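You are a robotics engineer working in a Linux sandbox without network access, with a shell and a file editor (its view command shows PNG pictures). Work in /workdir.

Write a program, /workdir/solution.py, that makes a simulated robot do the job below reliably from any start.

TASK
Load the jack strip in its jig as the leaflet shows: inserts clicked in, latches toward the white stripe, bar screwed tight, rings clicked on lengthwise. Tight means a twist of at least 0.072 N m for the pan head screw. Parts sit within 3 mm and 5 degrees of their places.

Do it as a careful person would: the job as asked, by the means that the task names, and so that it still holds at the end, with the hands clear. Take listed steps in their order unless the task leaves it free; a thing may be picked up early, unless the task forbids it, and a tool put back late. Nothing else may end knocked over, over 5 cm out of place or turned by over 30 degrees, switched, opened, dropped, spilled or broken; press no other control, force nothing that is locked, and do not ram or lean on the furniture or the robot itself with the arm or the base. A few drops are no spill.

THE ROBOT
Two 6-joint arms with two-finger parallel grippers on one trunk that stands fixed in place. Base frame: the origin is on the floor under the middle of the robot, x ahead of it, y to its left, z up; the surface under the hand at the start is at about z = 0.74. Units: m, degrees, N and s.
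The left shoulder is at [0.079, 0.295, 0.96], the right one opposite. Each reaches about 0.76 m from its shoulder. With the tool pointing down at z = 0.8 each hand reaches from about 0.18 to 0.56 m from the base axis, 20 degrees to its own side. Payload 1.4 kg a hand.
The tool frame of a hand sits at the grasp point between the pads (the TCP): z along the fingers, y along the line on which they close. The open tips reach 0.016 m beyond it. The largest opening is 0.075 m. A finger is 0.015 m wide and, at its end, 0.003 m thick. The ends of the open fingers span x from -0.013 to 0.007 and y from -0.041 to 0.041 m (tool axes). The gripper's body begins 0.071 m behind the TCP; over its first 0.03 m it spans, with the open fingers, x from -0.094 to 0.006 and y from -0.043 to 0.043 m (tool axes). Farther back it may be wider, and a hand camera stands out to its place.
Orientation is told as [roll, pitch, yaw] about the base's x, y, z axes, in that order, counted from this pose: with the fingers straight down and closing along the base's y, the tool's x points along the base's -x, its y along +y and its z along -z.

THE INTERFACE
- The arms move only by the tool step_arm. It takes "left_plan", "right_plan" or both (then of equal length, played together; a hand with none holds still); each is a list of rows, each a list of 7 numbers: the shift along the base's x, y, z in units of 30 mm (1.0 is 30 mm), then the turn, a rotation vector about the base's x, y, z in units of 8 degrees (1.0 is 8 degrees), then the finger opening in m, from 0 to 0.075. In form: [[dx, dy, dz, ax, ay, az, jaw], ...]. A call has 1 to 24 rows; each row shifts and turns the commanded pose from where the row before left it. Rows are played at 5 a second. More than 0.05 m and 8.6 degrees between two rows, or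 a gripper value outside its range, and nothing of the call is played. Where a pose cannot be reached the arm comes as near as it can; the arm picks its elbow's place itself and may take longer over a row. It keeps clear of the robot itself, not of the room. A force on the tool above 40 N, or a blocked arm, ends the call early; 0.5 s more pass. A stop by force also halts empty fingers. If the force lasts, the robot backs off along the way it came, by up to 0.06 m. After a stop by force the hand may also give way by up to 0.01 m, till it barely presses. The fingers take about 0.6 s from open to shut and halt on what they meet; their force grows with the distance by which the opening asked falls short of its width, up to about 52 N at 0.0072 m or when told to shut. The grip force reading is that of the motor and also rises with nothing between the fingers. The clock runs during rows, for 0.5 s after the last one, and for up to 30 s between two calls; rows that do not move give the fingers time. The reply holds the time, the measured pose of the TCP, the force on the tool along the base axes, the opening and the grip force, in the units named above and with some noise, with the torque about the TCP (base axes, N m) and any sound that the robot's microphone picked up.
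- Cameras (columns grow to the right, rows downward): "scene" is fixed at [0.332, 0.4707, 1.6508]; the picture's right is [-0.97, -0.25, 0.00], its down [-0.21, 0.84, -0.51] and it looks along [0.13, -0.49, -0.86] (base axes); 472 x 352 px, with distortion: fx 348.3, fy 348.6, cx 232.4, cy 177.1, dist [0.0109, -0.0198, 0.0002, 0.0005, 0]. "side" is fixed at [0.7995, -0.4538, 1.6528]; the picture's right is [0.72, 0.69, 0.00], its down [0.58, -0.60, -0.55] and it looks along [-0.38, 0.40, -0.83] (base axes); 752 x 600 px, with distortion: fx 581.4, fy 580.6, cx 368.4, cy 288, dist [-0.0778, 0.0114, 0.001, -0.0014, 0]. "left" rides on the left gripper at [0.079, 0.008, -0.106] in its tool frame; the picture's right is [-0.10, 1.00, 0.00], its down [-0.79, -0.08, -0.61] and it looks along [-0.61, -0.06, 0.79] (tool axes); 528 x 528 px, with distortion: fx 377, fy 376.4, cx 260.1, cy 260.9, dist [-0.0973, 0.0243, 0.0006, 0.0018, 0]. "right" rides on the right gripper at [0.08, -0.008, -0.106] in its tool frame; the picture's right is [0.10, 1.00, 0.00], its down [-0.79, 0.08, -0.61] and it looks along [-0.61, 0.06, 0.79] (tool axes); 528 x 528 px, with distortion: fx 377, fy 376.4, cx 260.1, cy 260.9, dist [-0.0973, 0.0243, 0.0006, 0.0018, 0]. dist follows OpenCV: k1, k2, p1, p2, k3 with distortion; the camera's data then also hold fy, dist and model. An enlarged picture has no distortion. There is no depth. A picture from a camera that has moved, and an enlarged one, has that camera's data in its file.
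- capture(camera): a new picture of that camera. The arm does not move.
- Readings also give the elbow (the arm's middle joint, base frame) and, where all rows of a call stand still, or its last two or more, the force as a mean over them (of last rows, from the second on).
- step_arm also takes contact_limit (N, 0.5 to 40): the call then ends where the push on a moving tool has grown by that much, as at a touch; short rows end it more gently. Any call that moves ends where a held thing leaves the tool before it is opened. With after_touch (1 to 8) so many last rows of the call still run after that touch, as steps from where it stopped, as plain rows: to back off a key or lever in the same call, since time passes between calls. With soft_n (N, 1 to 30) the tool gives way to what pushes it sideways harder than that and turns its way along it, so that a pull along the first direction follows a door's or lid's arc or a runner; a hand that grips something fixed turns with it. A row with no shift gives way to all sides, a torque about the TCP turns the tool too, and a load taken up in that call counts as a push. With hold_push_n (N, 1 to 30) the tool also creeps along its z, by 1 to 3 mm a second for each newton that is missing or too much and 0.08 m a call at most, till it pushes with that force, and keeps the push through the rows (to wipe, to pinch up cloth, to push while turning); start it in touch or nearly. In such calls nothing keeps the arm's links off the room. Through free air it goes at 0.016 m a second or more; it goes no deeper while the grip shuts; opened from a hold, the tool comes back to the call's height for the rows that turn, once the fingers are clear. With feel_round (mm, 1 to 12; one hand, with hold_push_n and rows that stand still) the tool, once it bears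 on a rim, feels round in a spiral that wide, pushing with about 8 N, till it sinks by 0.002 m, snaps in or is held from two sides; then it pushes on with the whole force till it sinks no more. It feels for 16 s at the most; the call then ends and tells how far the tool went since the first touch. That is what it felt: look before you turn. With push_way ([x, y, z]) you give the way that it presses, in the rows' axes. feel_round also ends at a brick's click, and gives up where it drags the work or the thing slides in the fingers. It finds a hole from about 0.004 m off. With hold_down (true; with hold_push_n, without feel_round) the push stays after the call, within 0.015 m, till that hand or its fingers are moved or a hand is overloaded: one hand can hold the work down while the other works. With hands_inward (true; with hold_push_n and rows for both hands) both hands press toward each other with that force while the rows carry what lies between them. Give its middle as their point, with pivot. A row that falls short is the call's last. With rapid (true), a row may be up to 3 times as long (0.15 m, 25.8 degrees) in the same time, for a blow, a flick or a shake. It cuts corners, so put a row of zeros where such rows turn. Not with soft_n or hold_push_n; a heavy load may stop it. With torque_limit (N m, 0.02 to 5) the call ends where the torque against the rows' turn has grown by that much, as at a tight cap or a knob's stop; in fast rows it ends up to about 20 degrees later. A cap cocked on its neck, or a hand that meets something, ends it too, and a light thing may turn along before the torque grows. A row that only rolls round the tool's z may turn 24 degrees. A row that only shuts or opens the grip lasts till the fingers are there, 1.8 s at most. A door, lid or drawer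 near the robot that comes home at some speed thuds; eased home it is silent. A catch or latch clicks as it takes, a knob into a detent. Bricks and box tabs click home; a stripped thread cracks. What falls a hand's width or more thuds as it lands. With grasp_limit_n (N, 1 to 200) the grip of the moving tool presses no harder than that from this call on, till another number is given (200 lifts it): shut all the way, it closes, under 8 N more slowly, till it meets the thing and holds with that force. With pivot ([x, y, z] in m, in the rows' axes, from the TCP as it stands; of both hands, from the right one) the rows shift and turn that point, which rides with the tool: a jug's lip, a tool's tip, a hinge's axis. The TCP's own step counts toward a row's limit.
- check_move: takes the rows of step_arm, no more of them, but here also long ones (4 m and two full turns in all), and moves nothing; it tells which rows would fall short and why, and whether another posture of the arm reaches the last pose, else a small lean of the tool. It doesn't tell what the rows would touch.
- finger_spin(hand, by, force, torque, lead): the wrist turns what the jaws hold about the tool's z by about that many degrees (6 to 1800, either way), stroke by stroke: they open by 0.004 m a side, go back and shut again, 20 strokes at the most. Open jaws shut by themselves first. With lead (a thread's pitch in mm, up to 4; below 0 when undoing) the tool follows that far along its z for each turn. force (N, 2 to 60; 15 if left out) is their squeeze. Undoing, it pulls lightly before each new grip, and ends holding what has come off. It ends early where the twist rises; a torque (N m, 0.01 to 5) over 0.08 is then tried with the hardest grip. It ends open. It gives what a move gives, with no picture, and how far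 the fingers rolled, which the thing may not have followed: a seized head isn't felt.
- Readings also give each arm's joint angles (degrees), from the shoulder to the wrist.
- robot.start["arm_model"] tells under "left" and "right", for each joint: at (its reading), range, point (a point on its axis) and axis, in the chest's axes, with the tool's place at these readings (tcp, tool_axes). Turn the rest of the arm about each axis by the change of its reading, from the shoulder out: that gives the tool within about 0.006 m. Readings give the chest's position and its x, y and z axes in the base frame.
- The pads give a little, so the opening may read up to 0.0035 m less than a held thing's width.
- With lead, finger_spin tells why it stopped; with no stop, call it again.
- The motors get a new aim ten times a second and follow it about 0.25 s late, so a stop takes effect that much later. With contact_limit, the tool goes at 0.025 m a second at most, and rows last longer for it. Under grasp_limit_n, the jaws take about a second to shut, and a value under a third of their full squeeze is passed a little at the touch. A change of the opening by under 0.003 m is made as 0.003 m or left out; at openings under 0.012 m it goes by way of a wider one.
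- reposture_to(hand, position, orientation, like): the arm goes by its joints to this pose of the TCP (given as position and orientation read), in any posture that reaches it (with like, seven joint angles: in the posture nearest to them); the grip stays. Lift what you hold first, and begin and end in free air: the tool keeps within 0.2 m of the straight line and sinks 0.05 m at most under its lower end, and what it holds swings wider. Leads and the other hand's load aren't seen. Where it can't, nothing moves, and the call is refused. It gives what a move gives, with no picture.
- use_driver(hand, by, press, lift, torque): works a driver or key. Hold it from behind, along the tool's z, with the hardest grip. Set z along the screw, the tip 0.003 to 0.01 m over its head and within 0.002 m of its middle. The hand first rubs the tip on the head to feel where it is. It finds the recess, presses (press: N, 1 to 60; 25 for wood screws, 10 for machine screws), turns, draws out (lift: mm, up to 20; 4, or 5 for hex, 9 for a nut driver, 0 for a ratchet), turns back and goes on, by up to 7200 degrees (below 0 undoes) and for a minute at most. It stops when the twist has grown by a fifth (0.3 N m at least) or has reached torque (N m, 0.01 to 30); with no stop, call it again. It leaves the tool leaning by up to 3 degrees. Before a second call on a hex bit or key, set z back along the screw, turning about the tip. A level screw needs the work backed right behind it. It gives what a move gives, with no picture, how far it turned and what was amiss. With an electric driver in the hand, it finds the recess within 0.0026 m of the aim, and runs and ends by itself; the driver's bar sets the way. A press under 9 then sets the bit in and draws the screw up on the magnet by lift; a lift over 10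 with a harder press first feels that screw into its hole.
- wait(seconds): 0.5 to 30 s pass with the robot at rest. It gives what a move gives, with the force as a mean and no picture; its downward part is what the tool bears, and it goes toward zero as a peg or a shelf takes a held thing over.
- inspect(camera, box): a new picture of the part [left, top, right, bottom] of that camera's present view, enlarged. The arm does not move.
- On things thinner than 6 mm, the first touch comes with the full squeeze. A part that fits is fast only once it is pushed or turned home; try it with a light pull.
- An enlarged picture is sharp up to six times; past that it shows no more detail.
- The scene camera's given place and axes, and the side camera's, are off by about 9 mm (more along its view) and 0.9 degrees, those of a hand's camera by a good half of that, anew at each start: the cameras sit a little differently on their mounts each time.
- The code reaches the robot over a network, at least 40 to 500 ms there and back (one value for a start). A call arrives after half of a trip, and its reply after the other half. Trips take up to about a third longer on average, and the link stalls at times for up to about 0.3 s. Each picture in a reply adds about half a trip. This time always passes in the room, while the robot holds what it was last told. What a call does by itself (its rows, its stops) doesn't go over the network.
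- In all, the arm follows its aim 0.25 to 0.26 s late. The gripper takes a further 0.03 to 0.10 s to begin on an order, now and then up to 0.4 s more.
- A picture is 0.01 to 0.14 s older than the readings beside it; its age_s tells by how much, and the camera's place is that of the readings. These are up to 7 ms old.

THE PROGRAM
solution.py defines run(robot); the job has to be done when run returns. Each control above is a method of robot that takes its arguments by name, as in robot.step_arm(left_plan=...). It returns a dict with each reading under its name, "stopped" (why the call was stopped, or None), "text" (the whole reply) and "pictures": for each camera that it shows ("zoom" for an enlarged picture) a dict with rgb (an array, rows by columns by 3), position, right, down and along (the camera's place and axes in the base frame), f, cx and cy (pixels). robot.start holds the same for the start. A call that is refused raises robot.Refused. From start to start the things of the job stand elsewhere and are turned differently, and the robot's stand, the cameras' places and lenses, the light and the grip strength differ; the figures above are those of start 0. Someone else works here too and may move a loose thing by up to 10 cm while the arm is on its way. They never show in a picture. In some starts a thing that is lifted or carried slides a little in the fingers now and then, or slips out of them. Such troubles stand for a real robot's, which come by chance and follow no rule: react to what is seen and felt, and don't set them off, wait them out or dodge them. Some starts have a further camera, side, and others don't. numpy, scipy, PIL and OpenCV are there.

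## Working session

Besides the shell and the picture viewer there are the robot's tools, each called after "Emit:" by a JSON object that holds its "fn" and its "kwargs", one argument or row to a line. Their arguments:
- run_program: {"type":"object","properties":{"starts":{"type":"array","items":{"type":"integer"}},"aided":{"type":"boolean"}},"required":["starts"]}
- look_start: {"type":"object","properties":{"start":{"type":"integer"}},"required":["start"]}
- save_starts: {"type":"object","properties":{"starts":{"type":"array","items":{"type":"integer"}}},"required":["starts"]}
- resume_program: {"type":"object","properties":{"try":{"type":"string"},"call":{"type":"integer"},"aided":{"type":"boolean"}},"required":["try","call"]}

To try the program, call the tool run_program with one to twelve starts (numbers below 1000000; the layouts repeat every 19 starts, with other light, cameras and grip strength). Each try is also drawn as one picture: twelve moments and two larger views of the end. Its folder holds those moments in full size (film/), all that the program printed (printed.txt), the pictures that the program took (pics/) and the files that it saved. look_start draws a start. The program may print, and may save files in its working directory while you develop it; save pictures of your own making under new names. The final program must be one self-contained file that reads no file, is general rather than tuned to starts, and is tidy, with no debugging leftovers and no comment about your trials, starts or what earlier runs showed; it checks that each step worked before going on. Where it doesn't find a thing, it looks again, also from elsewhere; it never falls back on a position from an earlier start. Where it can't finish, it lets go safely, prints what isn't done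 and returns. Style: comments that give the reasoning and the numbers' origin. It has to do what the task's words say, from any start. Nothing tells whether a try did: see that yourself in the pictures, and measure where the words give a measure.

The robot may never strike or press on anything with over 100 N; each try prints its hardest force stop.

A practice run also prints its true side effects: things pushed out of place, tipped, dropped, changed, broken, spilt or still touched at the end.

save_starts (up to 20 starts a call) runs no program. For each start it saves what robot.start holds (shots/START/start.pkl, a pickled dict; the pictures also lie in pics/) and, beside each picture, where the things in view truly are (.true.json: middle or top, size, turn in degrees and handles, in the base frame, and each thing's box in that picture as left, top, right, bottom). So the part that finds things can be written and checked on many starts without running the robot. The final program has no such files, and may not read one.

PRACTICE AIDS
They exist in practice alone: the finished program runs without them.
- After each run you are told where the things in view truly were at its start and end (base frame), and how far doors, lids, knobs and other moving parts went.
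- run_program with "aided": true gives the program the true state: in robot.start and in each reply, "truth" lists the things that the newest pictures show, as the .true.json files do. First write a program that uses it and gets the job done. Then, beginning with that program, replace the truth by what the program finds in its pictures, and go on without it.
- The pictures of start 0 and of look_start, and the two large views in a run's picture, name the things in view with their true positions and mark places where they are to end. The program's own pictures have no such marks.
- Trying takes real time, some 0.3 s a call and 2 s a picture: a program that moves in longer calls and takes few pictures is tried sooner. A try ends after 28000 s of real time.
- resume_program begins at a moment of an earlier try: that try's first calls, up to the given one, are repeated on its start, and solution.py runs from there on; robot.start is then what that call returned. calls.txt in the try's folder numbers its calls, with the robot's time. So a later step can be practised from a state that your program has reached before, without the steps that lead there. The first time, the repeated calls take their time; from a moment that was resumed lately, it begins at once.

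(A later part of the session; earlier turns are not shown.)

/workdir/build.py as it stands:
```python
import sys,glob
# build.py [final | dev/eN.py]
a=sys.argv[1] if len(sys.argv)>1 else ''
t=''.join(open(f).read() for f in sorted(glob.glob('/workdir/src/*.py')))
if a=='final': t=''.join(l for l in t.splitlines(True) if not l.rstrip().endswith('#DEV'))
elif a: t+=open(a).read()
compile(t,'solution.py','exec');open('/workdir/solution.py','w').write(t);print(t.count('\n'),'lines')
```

```bash
cd /workdir && cat src/90_job.py
```

```text
# ---------------------------------------------------------------------------
# The job
# ---------------------------------------------------------------------------

RIM = (POCKET_FLOOR + 4) * MM           # the top of the pockets that take the bar's ends
AJAR = HEAD + 2 * SNUG                  # the opening between two grips on it
SEATED = (POCKET_FLOOR + BAR_TAB) * MM  # the underside of a screw's head once it bears on the bar


class Step:
    """One part to be put in: its kind, its frame when it is home, and how deep it goes into its hole."""

    def __init__(self, name, kind, seat, depth):
        self.name, self.kind, self.seat, self.depth = name, kind, seat, depth * MM


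def leaflet():
    steps = [Step(f"the {colour} insert in port {port + 1}", colour, shift(0, PORTS[port] * MM, -NOSE * MM), NOSE)
             for colour in INSERT_ORDER for port in range(10) if LOADING[port] == colour]
    steps.append(Step("the bar", "bar", shift(z=POCKET_FLOOR * MM), 4))
    ends = (("left", 1), ("right", -1))
    steps += [Step(f"the {end} screw", "screw", shift(0, s * POST * MM, THREAD * MM), SEATED / MM - THREAD)
              for end, s in ends]
    peg = (POCKET_FLOOR + BAR_HEIGHT - RING_PEG) * MM
    return steps + [Step(f"the {end} ring", "ring", shift(0, s * RING_HOLE * MM, peg) @ spin(Z, 90), RING_PEG)
                    for end, s in ends]


class Job(Hands):
    def install(self, step):
        """Does a step, and tries again where it goes wrong."""
        put_in = {"bar": self.lay_bar, "screw": self.start_screw}.get(step.kind, self.click_in)
        misses = 0
        for attempt in range(10):
            log('STEP', step.name, attempt)  #DEV
            try:
                if attempt:
                    self.recover(step)
                misses = misses + 1 if self.held else 0
                thing = self.held or self.choose(step)
                if not thing:
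                    break
                if attempt and step.kind == "bar" and not self.held:
                    self.right_bar(thing)
                post = shift(*step.seat[:2, 3])
                if not (step.kind == "screw" and thing.base is self.strip and self.started(thing, post)):
                    target = self.fetch(thing, step.seat, regrip=misses % 4 == 3)
                    put_in(self.busy, thing, target, step.depth)
                if step.kind == "screw":
                    self.tighten(thing, post)
                thing.done = True
                return
            except self.mishaps as trouble:
                print(f"{step.name}: {trouble}")
                log('TROUBLE', trouble)  #DEV
        raise Trouble(f"gave up on {step.name}")

    def recover(self, step):
        """Gets the hand clear and sees to the strip. If the hand is empty, something may have moved or fallen."""
        if self.busy:
            with contextlib.suppress(*self.mishaps):
                self.busy.grip(None, rest=2)
                self.check_grip(self.busy)
            if self.held:
                self.back_off(self.busy, self.busy.tool)
            else:
                self.let_go(self.busy, SNUG)
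        if not self.reseat_strip() and self.held:
            return self.see_knocked(self.busy)
        lost, self.lost = self.lost, None
        if not lost or lost.base not in (None, self.strip) or not self.find(step, self.circle(lost.middle)):
            self.survey()

    def choose(self, step):
        """Places are filled from the left, so the leftmost part of a kind has the shortest way."""
        for _ in range(5):
            loose = [thing for thing in self.things if thing.kind == step.kind and not thing.done]
            if loose:
                return max(loose, key=lambda thing: (thing.base is self.strip, thing.frame[1, 3]))
            if not self.find(step, self.sweep()):
                self.survey()
        print(f"no {step.kind} part is to be seen where a hand can take it")

    def find(self, step, stations):
        """Looks for a part that has strayed, passing over what no hand can grip, such as the holders' bolts."""
        for thing in self.search(step.kind, stations):
            if thing.kind == "bar" or np.isfinite(self.route(thing, step.seat).taking(thing.frame)[0]):
                return True
            log('passed over')  #DEV
            self.things.remove(thing)
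        return False

    def free_spot(self, ground):
        """The roomiest spot between the robot and the jig, where both hands reach."""
        spots = [(x, y, TABLE_IN_BASE) for x in (0.34, 0.3, 0.38) for y in (0, 0.04, -0.04, 0.08, -0.08)]
        return shift(*ground.roomiest(carry(self.arms[0].stand, spots))[0, :2])

    def stops(self, thing, ground):
        """Frames in which a thing can be set down on its way."""
        if thing.kind in ("ring", "screw") and lean(thing.frame) < 45:   # upright, they would only fall over
            return []
        rests = resting(thing.kind)[:None if lean(thing.frame) > 45 else 1]   # a hand turns it 90 degrees at a time
        yaws = (0,) if thing.kind == "bar" else range(0, 360, 30)
        spot = self.free_spot(ground)
        return [spot @ spin(Z, yaw) @ rest for yaw in yaws for rest in rests]

    def route(self, thing, seat):
        for arm in self.arms:   # what was right at the last posture would only mislead the plan
            arm.anchor()
        ground = self.ground(thing)
        return Route(self.arms, ground, thing.kind, seat, self.stops(thing, ground))

    def laid_flat(self):
        """The frame in which the held thing can rest, with the tool at the origin and at yaw 0."""
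        rests = [rest @ alike for rest in resting(self.held.kind) for alike in GRIPS[self.held.kind].alike]
        tool = min((rest @ inverse(self.hold) for rest in rests), key=lambda tool: tool[2, 2])
        if lean(tool) < 135:   # the hand can't lay it flat, so it is stood on its end
            tool = facing(0, 0)
        return spin(Z, -yaw_of(tool)) @ pose(tool[:3, :3]) @ self.hold

    def put_aside(self):
        """Frees the hand of what it holds."""
        if self.held:
            yaw = -90 * self.busy.outward if self.held.kind == "bar" else 0   # it has more room alongside the jig
            frame = self.free_spot(self.ground()) @ spin(Z, yaw) @ self.laid_flat()
            self.set_down(self.busy, grounded(frame, self.held.shape))

    def stand_down(self):
        """Puts down what is in the hand, and takes both hands clear."""
        with contextlib.suppress(*self.mishaps):
            self.put_aside()
        for arm in self.arms * 2:   # twice, in case a move is cut short
            try:
                self.park(arm)
            except self.mishaps:    # the fingers may be caught on something
                with contextlib.suppress(*self.mishaps):
                    self.let_go(self.busy or arm, ROOMY)

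    def fetch(self, thing, seat, regrip):
        """Gets a thing into a hand in a grip that can seat it. Returns the frame that it is to have there."""
        route = self.route(thing, seat)
        for _ in range(5):
            sound = self.held or self.pick(thing, route)
            cost, target, seated = route.leaving(self.busy, self.hold, self.width, regrip)
            if np.isinf(cost) or not sound:
                self.put_aside()
                self.lose(thing, "it has to be taken in another grip")
            if seated:
                return target
            self.set_down(self.busy, target)
            if regrip:   # it may not have gone in because it was the wrong way round
                thing.sure, regrip = 0.0, False
        raise Trouble("no grip will seat it")

    def release(self, arm, thing, target, spare):
        self.let_go(arm, spare)
        thing.frame, thing.base = target, self.strip

    def confirm(self, arm, thing):
        """Measures a thing that was let go on the strip, if need be from other sides too."""
        if not any(self.spot(viewer, thing) for viewer in itertools.chain([arm], self.circle(thing.middle))):
            self.lose(thing, "it is not where it was let go")

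    # --- inserts and rings

    def click_in(self, arm, thing, target, depth):
        def entered(miss):   # past the chamfer by more than pictures err
            return miss[2] < depth - 2.7 * MM

        self.offer(arm, target, depth)
        if not self.lower(arm, target, depth, entered):
            arm.rise(7 * MM, pace=2)
            arm.feel_in(28)
            if not arm.clicked and not entered(self.miss(arm, target)):
                raise Trouble("it missed its hole")
        self.push(arm, 6)
        self.release(arm, thing, target, SNUG)   # no trial pull: the strip would only come out of its jig
        if not arm.clicked:
            self.press_home(arm, thing)
        if not arm.clicked:
            self.confirm(arm, thing)
            log('RELEASED', thing.kind, gap(thing.frame, target) * U)  #DEV
            if gap(thing.frame, target)[2] > 0.4 * MM:   # short of its catch, a part stands about 1 mm high
                raise Trouble("it did not click")

    @staticmethod
    def push(arm, steps, steady=False):
        """Pushes down till something clicks. Each step adds about 5 N; a catch takes up to 25 N.
        The arm bends aside under this load; steady steers against that."""
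        relaxed, start = arm.aim, arm.tool
        for _ in range(steps):
            step = shift(*steady * gap(start, arm.tool)[:2], -5 * MM)
            if arm.clicked or not arm.move(step @ arm.aim, pace=2, rest=1):
                break
        # A hand that eased off all the way would lift the strip by the part that has just latched.
        arm.move(shift(z=min(gap(arm.tool, relaxed)[2] - MM, 0)) @ relaxed, pace=8)

    def press_home(self, arm, thing):
        """Presses on a thing's top with shut fingers: it may have jammed in their grip, or they met its neighbour."""
        log('PRESS')  #DEV
        top, rotation = carry(thing.frame, thing.shape.points[:, 2].max() * Z), arm.tool[:3, :3]
        # The more the hand leans, the nearer to the pads' lower edge they touch; from 15 degrees on, at that edge.
        touch = pose(rotation, top) @ shift(np.clip(27 * rotation[2, 0], -7, 7) * MM, 0, -PAD * MM)
        arm.correct(shift(z=10 * MM) @ touch, pace=5)
        arm.grip(0, rest=3)
        self.tie(arm, thing)
        arm.settle(shift(z=6 * MM) @ touch, 1.2)
        arm.rise(-6 * MM, pace=2)
        self.push(arm, 7, steady=True)   # a catch does not take a part that leans by 5 degrees
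        self.back_off(arm, touch)

    # --- the bar

    def right_bar(self, bar):
        """A bar that fell may lie on its side or its back. One hand rolls it on, a quarter turn at a time."""
        arm = self.arms[int(bar.middle[1] < -0.1)]
        for _ in range(8):
            self.see_roll(bar)
            if lean(bar.frame) < 45:
                return
            arm.anchor()
            self.pick(bar, Route([arm], self.ground(bar), "bar", grounded(bar.frame, bar.shape), []))
            self.tip_bar(arm, bar)
        raise Trouble("it will not lie the right way up")

    def tip_bar(self, arm, bar):
        """Stands the held bar on an edge in front of the jig, and draws the fingers out from under it.
        The hand leans out to its own side, since the trunk is in the way of a wrist that leans back."""
        # It balances 34 degrees from its side and 56 from its back; at 68 the gripper's body is close to the table.
        degrees = 55 if lean(bar.frame) < 135 else 68
        tipped = grounded(shift(-0.18) @ spin(X, -degrees * arm.outward) @ self.laid_flat(), bar.shape)
        tool, away = tipped @ inverse(self.hold), shift(y=25 * MM * arm.outward)
        points = np.vstack([hand_cloud(arm, arm.opening), carry(self.hold, bar.shape.cloud(5 * MM))])
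        points = points[points[:, 0] < 0.1]   # the bar's near end may reach the table's edge
        log('TIP room', self.ground().room([tool, away @ tool], points, [5]) * 1e3, arm.postures([tool, away @ tool])[1])  #DEV
        if self.ground().room([tool, away @ tool], points, [5]).min() < -10 * MM or not arm.reaches([tool], 5):
            return self.put_aside()   # there it can be taken in a better grip
        self.travel(arm, shift(z=20 * MM) @ tool)
        arm.correct(shift(z=8 * MM) @ tool, pace=8)
        arm.correct(shift(z=-5 * MM) @ tool, pace=3)
        self.check_grip(arm)
        log('TIP at', gap(arm.tool, tool) * U)  #DEV
        # The jaws open on the way: the table then drags at the bar's edge, and that trips it the right way.
        arm.move(away @ arm.aim, pace=4, jaw=self.width + 2 * SNUG, jaw_after=2)
        self.held, bar.frame = None, tipped
        self.back_off(arm, arm.tool)

    def lay_bar(self, arm, bar, target, depth):
        def down(miss):   # an end that lies on its pocket's rim or chamfer is 2.5 to 4 mm high
            return miss[2] + abs(miss[3]) * POST * MM < 1.5 * MM

        self.offer(arm, target, depth)
        if not self.lower(arm, target, depth, down):
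            raise Trouble("it missed its pockets")
        arm.rise(-3 * MM, pace=2)
        self.release(arm, bar, target, ROOMY)
        fit = self.side_view(bar)
        if fit.score > FAINT:
            bar.frame = fit.frame
        else:
            self.vantage(arm, bar.middle, 0.26, 0)
            self.confirm(arm, bar)
        log('RELEASED', 'bar', gap(bar.frame, target) * U)  #DEV
        if not down(gap(bar.frame, target)):
            raise Trouble("an end is not down in its pocket")
        bar.frame = target

    # --- the screws

    def start_screw(self, arm, screw, target, depth):
        def entered(miss):
            return miss[2] < depth - 2.7 * MM and np.linalg.norm(miss[:2]) < 2 * MM

        self.offer(arm, target, depth)
        sag = gap(arm.aim, arm.tool)
        if self.lower(arm, target, depth, entered):
            arm.rise(-2 * MM, pace=2)
        else:   # the fingers may have met the pocket's rim first; a tip inside the countersink then drops in
            tip = gap(arm.tool @ self.hold, target)
            if tip[2] > depth or np.linalg.norm(tip[:2]) > 1.5 * MM:
                raise Trouble("it missed its hole")
            arm.move(stepped(shift(z=-2 * MM) @ arm.tool, sag), pace=2)   # an arm under load jumps as it lets go
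        self.release(arm, screw, target, ROOMY)

    def stands(self, arm, screw, post):
        """Tells whether a screw is seen to stand in its hole; its head is then within 1.3 mm of the post's middle."""
        upright = screw.frame = shift(z=min(screw.frame[2, 3], THREAD * MM)) @ post
        if self.spot(arm, screw) and np.linalg.norm(carry(inverse(post) @ screw.frame, HEAD_MIDDLE)[:2]) < 2.5 * MM:
            return True
        screw.frame = upright
        return False

    def started(self, screw, post):
        """Tells whether a screw that was let go is in its hole. If not, it finds how it has toppled on the bar."""
        if screw.frame[2, 3] < (THREAD - 2) * MM:   # it is two turns into its thread
            return True
        pictures = []
        for arm in self.circle(screw.middle):
            if self.stands(arm, screw, post):
                return True
            pictures.append(self.close_up(arm, screw, 0.015))
        guesses = [shift(z=SEATED + 4 * MM) @ post @ spin(Z, yaw) @ spin(Y, degrees) @ shift(*-screw.shape.middle)
                   for yaw in range(0, 360, 15) for degrees in range(25, 101, 15)]
        score, screw.frame = common_fit(pictures, screw.shape, guesses, (8, 8, 2), self.others(screw))
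        noted('toppled', pictures[0], 'screw', screw.frame, score, self.others(screw))  #DEV
        if score < GOOD:
            self.lose(screw, "it fell out of its hole")
        return False

    def stroke_yaws(self, post):
        """The arm and the yaws, clockwise, of the longest stroke that an upright hand can make over a post.
        The camera faces the strip's middle, so that the fingers' sloping backs stay clear of the bar."""
        yaws, strokes = np.sort(np.arange(25, 160, 5) * np.sign(post[1, 3]))[::-1], []
        for arm in self.arms:
            fine = [arm.reaches([over(post, yaw, RIM + rise) for rise in (0, 10 * MM)], 2) for yaw in yaws]
            strokes.append((arm, yaws[fine]))
        arm, yaws = max(strokes, key=lambda stroke: len(stroke[1]))
        if len(yaws) < 4:
            raise Trouble("no hand can turn it")
        return arm, yaws

    @staticmethod
    def swing(arm, post, yaw, tips, dip=0, **options):
        """Turns the upright hand about a post. On its way it aims lower by dip."""
        yaws = np.degrees(eased(*np.radians([[yaw_of(arm.tool)], [yaw]]), 5))[:, 0]
        way = [over(post, between, tips - dip) for between in yaws] + [over(post, yaw, tips)]
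        return arm.play(arm.postures(way)[0], pace=20, **options)

    def stroke(self, arm, post, yaws, tips, jaw, twist):
        """Turns the open hand back, pinches the head with the pads' ends at a height, turns it clockwise till
        it resists with a twist, and opens again. Returns "turned", "resisted", "empty" or "failed"."""
        if not self.swing(arm, post, yaws[0], tips + 2.5 * MM, jaw=AJAR):
            return "failed"
        start = over(post, yaws[0], tips)
        arm.settle(start, (2, 1.5, 0.6), 5)
        miss = gap(arm.tool, start)[:3]
        log('stroke', gap(arm.tool, start) * U, tips * 1e3)  #DEV
        if np.linalg.norm(miss) > 3.5 * MM:
            return "failed"
        smooth = arm.grip(jaw, rest=3)
        if arm.opening > HEAD - PAD_GIVE:   # it bears down a little, since a hand that wobbles up lifts the strip
            smooth &= self.swing(arm, post, yaws[-1], tips + min(miss[2], 0), 2 * MM, torque_limit=twist)
        log('turned', gap(arm.tool, over(post, yaws[-1], tips)) * U)  #DEV
        gripped, resisted = arm.opening > HEAD - PAD_GIVE, "torque" in (arm.reply["stopped"] or "")
        smooth &= arm.grip(AJAR, rest=2)
        return "empty" if not gripped else "resisted" if resisted else "turned" if smooth else "failed"

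    def measure_head(self, arm, screw, post, yaw):
        """Lifts the hand clear and measures how high the screw stands. Returns the sight of its cross."""
        clear = over(post, yaw, RIM + 14 * MM)
        way = gap(clear, arm.tool)
        if self.busy is arm and np.linalg.norm(way[:2]) < 20 * MM and lean(arm.tool) > 174:
            arm.correct(shift(z=way[2]) @ arm.tool, pace=5)
            self.swing(arm, post, yaw, RIM + 14 * MM, jaw=AJAR)
        else:
            self.travel(arm, clear, jaw=AJAR)
        arm.reset_aim()
        if not self.stands(arm, screw, post):
            if not self.started(screw, post):
                raise Trouble("it toppled")
            self.travel(arm, clear, jaw=AJAR)
            self.tie(arm, screw)
        cross = see_cross(self.close_up(arm, screw, 0.01), screw.frame)
        screw.frame = shift(z=np.clip(screw.frame[2, 3], SEATED - SCREW_SHANK * MM, THREAD * MM)) @ post
        log('NECK', screw.frame[2, 3] * 1e3 + SCREW_SHANK)  #DEV
        return cross

    def tighten(self, screw, post):
        """The leaflet shows no tool, and the fingers can twist a head with about 0.16 N m before they slip."""
        arm, yaws = self.stroke_yaws(post)
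        turned, result = 0, None
        crosses = []   # how the head looked after each of the latest strokes, as long as they all met resistance
        for _ in range(45):
            cross = self.measure_head(arm, screw, post, crosswise(yaws))
            neck = screw.frame[2, 3] + SCREW_SHANK * MM
            if result == "resisted":
                crosses.append(cross)
            if len(crosses) == 3:
                # Friction can stop a stroke too, but then the head has gone along by 20 degrees or more.
                log('CROSS', *map(turn_between, crosses, crosses[1:]))  #DEV
                seated = neck < SEATED + 1.8 * MM and max(map(turn_between, crosses, crosses[1:])) < 12
                if not self.reseat_strip() and seated:
                    return
                result, crosses = None, crosses[1:]
                continue
            tips = max(neck - MM, RIM + 0.6 * MM)
            arm.correct(over(post, crosswise(yaws), tips + 3 * MM), pace=4)
            for _ in range(5):
                # The grip is gentle till the thread has caught. Tight is 0.072 N m; the third twist adds a margin.
                result = self.stroke(arm, post, yaws, tips, HEAD - 5 * MM if turned < 360 and not crosses else 0,
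                                     0.09 if len(crosses) < 2 else 0.12)
                log('RESULT', result)  #DEV
                if result != "turned":
                    break
                turned, crosses = turned + yaws[0] - yaws[-1], []
            if result in ("empty", "failed"):
                self.back_off(arm, arm.tool)
                self.reseat_strip()
            if turned > 4000:   # 4.8 mm of thread at a pitch of 0.8 mm take 2160 degrees
                break
        raise Trouble("it does not get tight")

    # --- the strip

    def see_strip(self):
        """The strip's frame in its jig: down in the nest, or on the nest's rim with one end, one side or both."""
        arm, home, up = self.busy or self.arms[0], np.eye(4), shift(z=NEST / 2 * MM)
        perches = [home, up @ up] + [up @ pose(turn(s * NEST / lever * axis))
                                     for axis, lever in ((X, 240), (Y, 44)) for s in (-1, 1)]
        mounted = [thing for thing in self.things if thing.base is self.strip]
        loaded, others = Shape(SHAPES["plate"].pieces + pieces_of(mounted, home)), self.others(self.strip, *mounted)
        self.travel(arm, side_on(arm, home[:3, 3]))
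        picture = self.tie(arm, self.strip, -0.06)
        jig = best_fit(picture, SHAPES["jig"], [home], picture.span(home[:3, 3], 8 * MM), spread(4, 0.3),
                       others + [(loaded, home)]).frame
        fit = max((Fit(picture, loaded, jig @ perch, spread((2, 2, 0.3), (0.1, 1, 1)), others + [(SHAPES["jig"], jig)],
                       (16, 8, 4)) for perch in perches), key=lambda fit: fit.score)
        noted('perch', picture, 'plate', fit.frame, fit.score, mounted + others, inside=str(gap(inverse(jig) @ fit.frame, home) * U))  #DEV
        return inverse(jig) @ fit.frame if fit.score > 0.3 else home

    def reseat_strip(self):
        """A hand that catches on the loose strip may lift it out of its nest. Tells whether it had to be put back."""
        for attempt in range(5):
            strip = self.see_strip()
            strays = [(post, gap(strip @ post, post)) for post in (shift(y=POST * MM), shift(y=-POST * MM))]
            raised = [(post, stray) for post, stray in strays if stray[2] > NEST / 3 * MM]
            if not raised:
                return attempt > 0
            self.put_aside()
            for post, stray in raised:
                log('RESEAT', post[1, 3], stray * U)  #DEV
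                self.shove_in(post, abs(stray[1]))
        raise Trouble("the strip will not go back into its jig")

    def shove_in(self, post, overhang):
        """Shoves a raised end of the strip inward and then to both sides: it drops in as it passes the nest.
        A grip would not do, as it would lever the other end out."""
        def visit(tips, *places):
            for across, outward in places:
                frame = shift(across * MM, outward * MM * np.sign(post[1, 3])) @ over(post, crosswise(yaws), tips)
                arm.settle(frame, (1, 1, 0.7), 3)

        arm, yaws = self.stroke_yaws(post)
        far = 32 + overhang / MM   # the fingers' fronts meet the post when the tool is 18 mm from its middle
        self.travel(arm, shift(y=far * MM * np.sign(post[1, 3])) @ over(post, crosswise(yaws), RIM + 15 * MM), jaw=0)
        visit(RIM - 6 * MM, (0, far), (0, 12), (0, 31))
        # The sides are shoved from just over the nest's rim, so as to miss the strip once it is down.
        arm.rise(-RIM - MM, pace=4)
        tips = arm.tool[2, 3] + (2.5 - PAD) * MM
        log('rim at', arm.tool[2, 3] * 1e3 - PAD)  #DEV
        astride = (52 + 16 * abs(arm.tool[1, 1])) / abs(arm.tool[0, 1]) * MM   # 4 mm off each side, also at a slant
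        arm.rise(9 * MM, pace=4)
        for jaw, places in ((astride + 12 * MM, [(0, 4)]), (astride, [(8, 4), (-8, 4), (0, 4)])):
            arm.grip(jaw, rest=3)
            visit(tips, *places)
        self.back_off(arm, arm.tool)


def see_cross(picture, screw):
    """How the brightness changes, degree by degree, round the far wall of a head's recess: a cone with four slots."""
    top = carry(screw, (SCREW_SHANK + SCREW_HEAD) * MM * Z)
    sight = top - picture.eye
    radii, angles = np.meshgrid(np.linspace(2, 2.6, 4), np.arctan2(sight[1], sight[0]) + np.radians(np.arange(-90, 91)))
    wall = top + np.dstack([radii * np.cos(angles), radii * np.sin(angles), 0.9 * (radii - RECESS)]) * MM
    return np.diff(cv2.GaussianBlur(picture.sample(picture.pixels(wall))[..., 0], (0, 0), 2).mean(1))


def turn_between(before, after):
    """The degrees between two sights of a cross, which looks the same every quarter turn."""
    likeness = np.correlate(before, after, "full")
    degrees = np.bincount((np.arange(len(likeness)) - len(before) + 1) % 90, likeness).argmax()
    return min(degrees, 90 - degrees)


def crosswise(yaws):
    """The yaw at which the jaws close most nearly across the strip."""
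    return yaws[abs(abs(yaws) - 90).argmin()]


def over(post, yaw, tips):
    """The frame of an upright hand whose pads end at a height over a post."""
    return shift(z=tips + PAD * MM) @ post @ facing(yaw, 0)
```

```bash
cd /workdir && python3 build.py dev/e26.py && python3 -c "import ast;ast.parse(open('solution.py').read())" && cat src/85_hands.py
```

```text
2462 lines
# ---------------------------------------------------------------------------
# Handling: picking up, lining up, setting down
# ---------------------------------------------------------------------------

PAD_GIVE = 4.2 * MM  # the opening reads up to 3.5 mm less than a held thing's width
HEAD = 9 * MM        # the width of a screw's head
IN_HOLE = spread((0.4, 0.4, 1), (8, 8, 1))   # how loose a screw stands in a hole


def along_axes(frame, deviations):
    """The covariance for standard deviations along and about a frame's axes."""
    axes = np.kron(np.eye(2), frame[:3, :3])
    return axes @ np.diag(deviations ** 2) @ axes.T


def pieces_of(things, origin):
    """The pieces of several things, as seen from one frame."""
    return [Piece(carry(inverse(origin) @ frame, piece.points) / MM, PAINTS[piece.paint])
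            for shape, frame in things for piece in shape.pieces]


def settled(picture, thing, guess, loose, others):
    """The best of several fits that start along the line on which a picture tells the least."""
    way = guess[:3, 1] if thing.kind == "bar" else unit(guess[:3, 3] - picture.eye)
    return max((Fit(picture, thing.shape, shift(*step * MM * way) @ guess, loose, others, (12, 6, 3))
                for step in (-4, -2, 0, 2, 4)), key=lambda fit: fit.score)


def leaning(picture, thing, guess, degrees, loose, others):
    """The best fit of a thing that may lean any way by some degrees and be 4 mm off."""
    steps = np.radians(np.linspace(-degrees, degrees, 5))
    guesses = [guess @ pose(turn([about_x, about_y, 0])) for about_x in steps for about_y in steps]
    return best_fit(picture, thing.shape, guesses, picture.span(guess[:3, 3], 4 * MM), loose, others, tries=5)


def between_pads(picture, thing, tool, hold, others):
    """The likeliest fit of a thing that was last known to be held so."""
    guess, round_ = tool @ hold, thing.kind == "screw"
    loose = along_axes(tool, spread((2, 0.7, 2), 6 if round_ else (2, 4, 2)))
    if thing.kind == "bar":   # the flat pads tell the roll of so thin a thing better than pictures do
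        loose = along_axes(guess, spread((0.7, 2, 2), (4, 0.05, 2)))
    slid = slide(picture, thing.shape, guess, picture.span(guess[:3, 3], 8 * MM), others)[0]
    fits = [settled(picture, thing, start, loose, others) for start in (guess, slid)]
    if max(fit.score for fit in fits) < 0.55 and thing.kind != "bar":
        fits.append(leaning(picture, thing, guess, 14, loose, others))
    # Flat faces seldom swivel, and a false swivel of 14 degrees can gain 0.1 by hiding faint edges.
    per_radian = 0.1 if round_ else 0.5
    return max(fits, key=lambda fit: fit.score - per_radian * np.linalg.norm(gap(fit.frame, guess)[3:]))


def athwart(bar):
    """The yaw at which a hand's camera looks across the bar."""
    return heading(bar.frame @ spin(Z, 90)) % 180 - 90


class Hands(Bench):
    # --- close looks

    def close_up(self, arm, thing, extra):
        if self.held:
            self.check_grip(self.busy)
            self.held.frame = self.busy.tool @ self.hold
        picture = arm.look(thing.middle, thing.shape.size + extra)
        if arm is self.watcher:
            picture.blinds.append((make_hand(self.busy.opening), self.busy.tool))
        return picture

    def tie(self, arm, thing, extra=0.06):
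        """Ties the arm to the strip by a picture of what is round a thing. Returns that picture."""
        picture, shape = self.close_up(arm, thing, extra), self.strip.shape
        # The strip's play in its jig looks like a roll of a degree or more, so the calibration's roll is kept.
        others, loose = self.others(self.strip), spread(3, (0.3, 0.02, 0.3))
        fit = Fit(picture, shape, np.eye(4), loose, others, (24, 10, 4))
        if fit.score < CLEAR:
            wider = best_fit(picture, shape, [np.eye(4)], picture.span(thing.middle, 8 * MM), loose, others)
            fit = max(fit, wider, key=lambda fit: fit.score)
        # The long edges match anywhere along the strip, so the short ones get their chance further on.
        fit = max([fit] + [Fit(picture, shape, np.eye(4), loose, others, start=fit.frame @ shift(y=along * MM))
                           for along in (-7, -3, 3, 7)],
                  key=lambda fit: fit.score - 3 * abs(fit.frame[1, 3]))
        noted('tie', picture, 'strip', fit.frame, fit.score, others, moved=str(gap(fit.frame @ thing.frame, thing.frame)[:3] * 1e3))  #DEV
        if fit.score > FAINT:
            arm.anchor(fit.frame)
            picture.camera = inverse(fit.frame) @ picture.camera
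            picture.blinds = [(shape, inverse(fit.frame) @ frame) for shape, frame in picture.blinds]
            numbered(arm, DEV['pics'][picture.number]['data'], picture)  #DEV
        return picture

    def spot_holder(self, arm, holder):
        """Measures a holder and what stands in it as one: together they tell their distance much better."""
        group = [thing for thing in self.things if holder in (thing, thing.base)]
        whole = copy.copy(holder)
        whole.shape = Shape(pieces_of(group, holder.frame))
        picture, others = self.close_up(arm, holder, 0.01), self.others(*group)
        guesses = [shift(*step * MM * unit(holder.middle - picture.eye)) @ holder.frame for step in range(-12, 13, 6)]
        fit = best_fit(picture, whole.shape, guesses, picture.span(holder.middle, 12 * MM), at_rest(6, 3), others)
        fit = settled(picture, whole, fit.frame, at_rest(4, 3), others)
        noted('holder', picture, holder.kind, fit.frame, fit.score, others, moved=str(gap(fit.frame, holder.frame) * U))  #DEV
        if convincing(fit, holder):
            change = fit.frame @ inverse(holder.frame)
            for thing in group:
                thing.frame = change @ thing.frame

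    def spot(self, arm, thing):
        """Measures anew a thing that should be near where it is known to be. Tells whether it is."""
        others = self.others(thing)
        if thing.base not in (None, self.strip):
            self.spot_holder(arm, thing.base)
        picture = self.tie(arm, thing) if thing.base is self.strip else None
        if picture is None or thing.kind == "screw":
            picture = self.close_up(arm, thing, 0.01 if thing.base else min(2 * thing.shape.size, 0.06))
        if thing.kind == "bar":
            fit = settled(picture, thing, thing.frame, spread((3, 3, 1), (1, 1, 1)), others)
        elif thing.kind == "screw" and thing.base:
            fit = leaning(picture, thing, thing.frame, 12, IN_HOLE, others)
        elif thing.base:
            fit = Fit(picture, thing.shape, thing.frame, spread(0.7, 2), others, (16, 8, 4))
        else:
            loose = at_rest(4, 10, thing.askew)
            fit = best_fit(picture, thing.shape, [thing.frame], picture.span(thing.middle, 15 * MM), loose, others)
            fit = settled(picture, thing, fit.frame, loose, others)
        noted('spot', picture, thing.kind, fit.frame, fit.score, self.others(thing), moved=str(gap(fit.frame, thing.frame) * U))  #DEV
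        if convincing(fit, thing):
            thing.frame = fit.frame
            self.check_latch(picture, thing)
        return convincing(fit, thing)

    def spot_bar(self, arm, bar):
        """Only a view of both ends tells where the bar's middle is."""
        self.vantage(arm, bar.middle, 0.26, athwart(bar))
        picture = self.close_up(arm, bar, 0.06)
        guesses = [bar.frame @ shift(y=along * MM) for along in (-20, -10, 0, 10, 20)]
        fit = best_fit(picture, bar.shape, guesses, 20, at_rest(4, 3), self.others(bar), tries=5)
        noted('bar', picture, 'bar', fit.frame, fit.score, self.others(bar), moved=str(gap(fit.frame, bar.frame) * U))  #DEV
        if convincing(fit, bar):
            bar.frame = fit.frame

    def see_roll(self, bar):
        """Finds which face of the bar is up, and whether an end lies on something. Its stepped ends tell that,
        in one view from above and a slanting one from the side."""
        arm, others, yaw = self.arms[int(bar.middle[1] < 0)], self.others(bar), athwart(bar)
        rolls = [[spin(Z, yaw) @ spin(X, pitch) @ spin(Y, roll) for pitch in range(-9, 10, 3)]
                 for roll in range(0, 360, 90)]
        ground, scores = Ground(others), []
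        for tilt in (0, -20):
            self.vantage(arm, bar.middle, 0.26, yaw, tilt)
            picture = self.close_up(arm, bar, 0.06)
            fits = [best_fit(picture, bar.shape, dropped(ground, bar.shape, turns, picture.eye, bar.middle), 60,
                             at_rest(4, 3), others) for turns in rolls]
            for fit in fits: noted('roll', picture, 'bar', fit.frame, fit.score, others)  #DEV
            scores.append([fit.score for fit in fits])
            bar.frame = fits[np.argmax(scores[-1])].frame
            for side in (-1, 1):
                end = arm.look(carry(bar.frame, (0, side * 0.105, 0.005)), 0.07)
                scores.append([Fit(end, bar.shape, fit.frame, at_rest(1.5, 0.3), others, (16, 8, 4)).score
                               for fit in fits])
        log('ROLL', np.mean(scores, 0), ' '.join(map(str, np.array(scores))))  #DEV
        scores = np.mean(scores, 0)
        if scores.max() < 0.3:
            self.lose(bar, "it is no longer where it was seen")
        bar.frame = fits[scores.argmax()].frame

    def see_held(self, arm, picture=None):
        """Measures how the thing sits in the fingers, where it may slide or swivel. Tells whether it was seen."""
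        thing, others = self.held, self.others(self.held)
        if picture is None or thing.kind == "screw":
            picture = self.close_up(arm, thing, 0.02)
        tool = picture.camera @ inverse(arm.mount)
        fit = between_pads(picture, thing, tool, self.hold, others)
        noted('held', picture, thing.kind, fit.frame, fit.score, others, moved=str(gap(inverse(tool) @ fit.frame, self.hold) * U), at=str((inverse(tool) @ fit.frame)[:3, 3] * 1e3))  #DEV
        # The grip shows that it is there, so a faint fit will do if it lies where it was expected.
        if convincing(fit, thing) or np.linalg.norm(gap(fit.frame, tool @ self.hold)[:3]) < 10 * MM * fit.score:
            hold = inverse(tool) @ fit.frame
            if thing.kind == "screw":   # a turn about its own axis means nothing
                hold = hold @ spin(Z, np.degrees(gap(self.hold, hold)[3:] @ hold[:3, 2]))
            self.hold = hold
        return convincing(fit, thing)

    def see_knocked(self, arm):
        """Like see_held, for a thing that a knock may have swung far round between the pads."""
        if self.see_held(arm) or self.held.kind == "bar":
            return
        thing, picture, pads = self.held, self.close_up(arm, self.held, 0.04), shift(z=10 * MM)
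        guesses = [arm.tool @ pads @ spin(Y, angle) @ inverse(pads) @ self.hold for angle in range(-90, 91, 10)]
        fit = best_fit(picture, thing.shape, guesses, picture.span(thing.middle, 8 * MM),
                       along_axes(arm.tool, spread((3, 0.7, 3), (2, 8, 2))), self.others(thing), tries=6)
        noted('knocked', picture, thing.kind, fit.frame, fit.score, self.others(thing), moved=str(gap(inverse(arm.tool) @ fit.frame, self.hold) * U))  #DEV
        if fit.score > GOOD:
            self.hold = inverse(arm.tool) @ fit.frame

    def side_view(self, thing):
        """A hand's own camera looks along the bar and the rings, and so tells their place along the strip
        only to 3 mm. This is their fit in a picture by the other hand, which sees them from the side."""
        picture = self.tie(self.watch(thing.middle), thing, max(0.2 - thing.shape.size, 0.02))
        loose = along_axes(spin(Z, yaw_of(self.busy.tool)), spread((3, 0.15, 2), (0.05, 2, 0.2)))
        fit = max((Fit(picture, thing.shape, thing.frame, loose, self.others(thing), (12, 6, 3),
                       shift(y=along * MM) @ thing.frame) for along in (-6, -3, 0, 3, 6)), key=lambda fit: fit.score)
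        noted('side', picture, thing.kind, fit.frame, fit.score, self.others(thing), moved=str(gap(fit.frame, thing.frame) * U))  #DEV
        return fit

    # --- picking up

    def read_latch(self, arm, insert):
        """The latch shows best from the insert's sides."""
        for side in (0, 180):
            self.vantage(arm, insert.middle, 0.17, (heading(insert.frame) + side + 270) % 360 - 180)
            self.spot(arm, insert)

    def hover(self, thing, route):
        """Brings the best hand over a thing and measures it from there. Returns the arm, the grip and its width."""
        for attempt in range(4):   # a close look may change the best grip
            cost, arm, tool, width = route.taking(thing.frame)
            log('take', thing.kind, cost, arm.side, width * 1e3, Rotation.from_matrix(tool[:3, :3] @ FINGERS_DOWN).as_euler('xyz', degrees=True).round())  #DEV
            if np.isinf(cost):
                raise Trouble("no hand can get a grip on it")
            grip = inverse(thing.frame) @ tool
            if thing.kind == "bar":
                self.spot_bar(arm, thing)
                tool = thing.frame @ grip
            self.travel(arm, shift(z=HOVER) @ tool, jaw=width + 2 * ROOMY)
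            toppled = thing.kind == "screw" and thing.base is self.strip   # just measured, from better sides
            if not self.spot(arm, thing) and not toppled:
                self.lose(thing, "it is no longer where it was seen")
            if thing.kind in INSERT_TOPS and thing.sure < 1.5 and not attempt:   # a clear look gives 3 to 5
                self.read_latch(arm, thing)
            elif np.linalg.norm(gap(thing.frame @ grip, tool)[3:]) < 0.3 and arm.reaches([thing.frame @ grip], 0):
                return arm, grip, width
        raise Trouble("it can't be made out well enough")

    def pick(self, thing, route):
        """Takes a thing and lifts it. Tells whether it can be trusted to sit in the fingers as measured."""
        arm, grip, width = self.hover(thing, route)
        tool = thing.frame @ grip
        arm.move(shift(z=10 * MM) @ tool, pace=10)
        arm.correct(tool, pace=5)
        arm.settle(tool, (1.5, 0.8, 1.0) if thing.base else (2.0, 2.0, 1.5))
        if thing.kind == "screw" and thing.base:
            tool = self.pinch_head(arm, thing, tool)
        else:
            self.pinch(arm, tool, width)
        thing.base = None
        self.held, self.width = thing, width
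        self.hold = self.squeezed(inverse(arm.tool) @ thing.frame, inverse(grip))
        arm.move(shift(z=HOVER) @ tool, pace=6)
        # Jaws that stay too wide have caught another part of it, such as a coupler's nut, and may have twisted it.
        return self.see_held(arm) or arm.opening < width

    def pinch_head(self, arm, screw, tool):
        """Jaws that shut 1 mm off its middle tip a standing screw by 7 degrees, and the joints' play is more than
        that. It stays so between the pads, and a hand that leans to make up for it meets the pocket's rim early."""
        toppled = screw.base is self.strip
        highest = tool[2, 3] + 1.2 * MM   # any higher, and the head is left at the pads' very edge
        for attempt in range(5):
            if attempt:
                arm.grip(HEAD + 2 * ROOMY, rest=2)
            # Over its tip, the jaws push a standing screw upright.
            tool = self.centre_on(arm, screw, tool, HEAD_MIDDLE * toppled, highest)
            self.pinch(arm, tool, HEAD)
            if toppled or abs(self.see_screw(arm, screw)[:3, 2] @ arm.tool[:3, 1]) < np.radians(5 + attempt):
                break
        return tool

    def centre_on(self, arm, screw, tool, point, highest):
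        """Brings the middle of the jaws over a point of a screw. Returns the tool's frame there."""
        for _ in range(8):
            if gap(arm.tool, arm.aim)[2] > 2.5 * MM:   # more lag than in free air: the pads bear on wood, and stick
                tool = shift(z=min(arm.tool[2, 3] + 0.5 * MM, highest) - tool[2, 3]) @ tool
                log('RELAX')  #DEV
                arm.move(tool, pace=5)
            tool = tool @ shift(y=carry(inverse(tool) @ self.see_screw(arm, screw), point)[1])
            if abs(carry(inverse(tool), arm.tool[:3, 3])[1]) < 0.4 * MM:
                break
            arm.settle(tool, (1.5, 0.4, 1.0), 2)
        return tool

    def see_screw(self, arm, screw):
        """The frame of a screw that is loose in a hole, as this posture's picture shows it."""
        picture = self.close_up(arm, screw, 0.01)
        fit = leaning(picture, screw, screw.frame, 14, IN_HOLE, self.others(screw))
        noted('head', picture, 'screw', fit.frame, fit.score, self.others(screw), at=str(carry(inverse(arm.tool) @ fit.frame, HEAD_MIDDLE) * 1e3), lean=str(np.degrees((inverse(arm.tool) @ fit.frame)[:2, 2])))  #DEV
        return fit.frame if convincing(fit, screw) else screw.frame

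    def check_grip(self, arm):
        if self.held and arm.opening < self.width - PAD_GIVE:
            self.held.frame = arm.tool @ self.hold
            self.lose(self.held, "it slipped out of the fingers")

    def lose(self, thing, why):
        self.things.remove(thing)
        self.held, self.lost = None, thing
        raise Trouble(why)

    @staticmethod
    def pinch(arm, tool, width):
        """Shuts the jaws on a width; on a small round thing more gently, by aiming only 5 mm inside it."""
        log('at grip', gap(arm.tool, tool) * U)  #DEV
        if np.linalg.norm(gap(arm.tool, tool)[:3]) > 5 * MM:
            raise Trouble("something is in the fingers' way")
        arm.grip(width - 5 * MM if width < 10 * MM else 0, rest=3)
        log('gripped', gap(arm.tool, tool) * U)  #DEV
        if not width - PAD_GIVE < arm.opening < width + 2 * MM:
            raise Trouble("the grip missed it")

    @staticmethod
    def squeezed(hold, planned):
        """The pads centre a thing and turn it flat between them; the rest of its offset stays."""
        return stepped(planned, gap(hold, planned) * (1, 0, 1, 0, 1, 0))

    # --- putting down

    def miss(self, arm, goal, in_view=False):
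        """How far the held thing is from a frame over the strip. Where it is in view, its hold is measured anew."""
        picture = self.tie(arm, self.held)
        if in_view:
            self.see_held(arm, picture)
        if self.held.kind in ("bar", "ring"):
            self.held.frame = arm.tool @ self.hold
            fit = self.side_view(self.held)
            if fit.score > FAINT:
                arm.anchor(shift(*gap(self.held.frame, fit.frame)[:3]))
                self.hold = inverse(arm.tool) @ fit.frame
        log('miss', gap(arm.tool @ self.hold, goal) * U)  #DEV
        return gap(arm.tool @ self.hold, goal)

    def line_up(self, arm, goal, within, in_view):
        """Brings the held thing to a frame over the strip."""
        for _ in range(6):
            if (abs(self.miss(arm, goal, in_view)) < within).all():
                break
            arm.correct(goal @ inverse(self.hold), pace=8)

    def offer(self, arm, target, depth):
        """Holds the thing just over a place on the strip that it enters depth deep."""
        points = np.vstack([hand_cloud(arm, arm.opening), carry(self.hold, self.held.shape.cloud(3 * MM))])
        # The first look is from where even an error of 7 mm would touch nothing.
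        high = max(6 * MM - self.ground().room([target @ inverse(self.hold)], points, [7])[0, 0], depth + 10 * MM)
        degrees = {"screw": 2.5, "bar": (0.6, 1.5, 0.4)}.get(self.held.kind, 0.8)
        arm.clicked = False
        self.travel(arm, shift(z=high) @ target @ inverse(self.hold))
        self.line_up(arm, shift(z=high) @ target, spread((1.2, 1.2, 3), degrees), True)
        arm.rise(depth + 4 * MM - high, pace=5)
        self.line_up(arm, shift(z=depth + 4 * MM) @ target, spread((0.8, 0.8, 2), degrees),
                     self.held.kind not in INSERT_TOPS)   # this low, a post or a neighbour hides an insert

    def land(self, arm, target, depth):
        """Lowers the held thing onto its hole; aiming 5 mm below the rim presses with about 7 N. Returns the miss."""
        for _ in range(3):
            arm.rise(depth - 5 * MM - gap(arm.tool @ self.hold, target)[2], pace=2)
            miss = self.miss(arm, target)
            log('over', miss * U)  #DEV
            if miss[2] < depth + 0.8 * MM or arm.clicked:
                return miss
            if miss[2] > depth + 5 * MM:
                break
            # It can't rest above the rim. So the pictures erred where they tell the least: along the line of sight.
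            frame = arm.tool @ self.hold
            sight = frame[:3, 3] - carry(arm.tool, arm.mount[:3, 3])
            self.hold = inverse(arm.tool) @ shift(*sight * (depth - miss[2]) / sight[2]) @ frame
            arm.rise(miss[2] - depth + 9 * MM, pace=3)
            self.line_up(arm, shift(z=depth + 4 * MM) @ target, spread((0.8, 0.8, 2), 2.5), False)
        raise Trouble("it landed on something")

    def lower(self, arm, target, depth, entered):
        """Lowers the held thing, and works it toward its hole till the miss passes a test. Tells whether it did."""
        miss, nudges = self.land(arm, target, depth), 0
        for _ in range(7):
            if arm.clicked or entered(miss) or nudges == 3:
                break
            way = -miss * (1, 1, 0, 0, 0, 1)
            # Beyond its hole's chamfer, friction holds a thing better than the soft arm can drag it: it has to hop.
            if not nudges and abs(miss[:2]).max() > 0.9 * MM and miss[2] > depth - 0.7 * MM:
                log('HOP')  #DEV
                aim, up = stepped(arm.aim, damped(way)), shift(z=gap(arm.tool, arm.aim)[2] + 7 * MM)
                arm.play(arm.postures([up @ arm.aim, up @ aim, aim])[0], pace=2.5)
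            else:
                arm.move(shift(z=-1.5 * MM) @ stepped(arm.aim, way), pace=1)
                nudges += 1
            miss = self.miss(arm, target)
            log('over', miss * U)  #DEV
        return arm.clicked or entered(miss)

    def set_down(self, arm, target):
        tool = target @ inverse(self.hold)
        self.travel(arm, shift(z=15 * MM) @ tool)
        arm.correct(shift(z=5 * MM) @ tool, pace=10)
        arm.correct(shift(z=-4 * MM) @ tool, pace=3)   # the soft arm presses with about 1.4 N for each millimetre
        self.let_go(arm, ROOMY)

    def let_go(self, arm, spare):
        """Opens the jaws and lifts them clear."""
        if self.held:
            self.held.frame = arm.tool @ self.hold
        self.held = None
        tool = arm.tool
        arm.grip(arm.opening + MM + 2 * spare, rest=2)
        self.back_off(arm, tool)

    @staticmethod
    def back_off(arm, tool):
        arm.correct(shift(z=4 * MM) @ tool, pace=4)
        arm.correct(shift(z=HOVER) @ tool, pace=8)
        arm.reset_aim()
```

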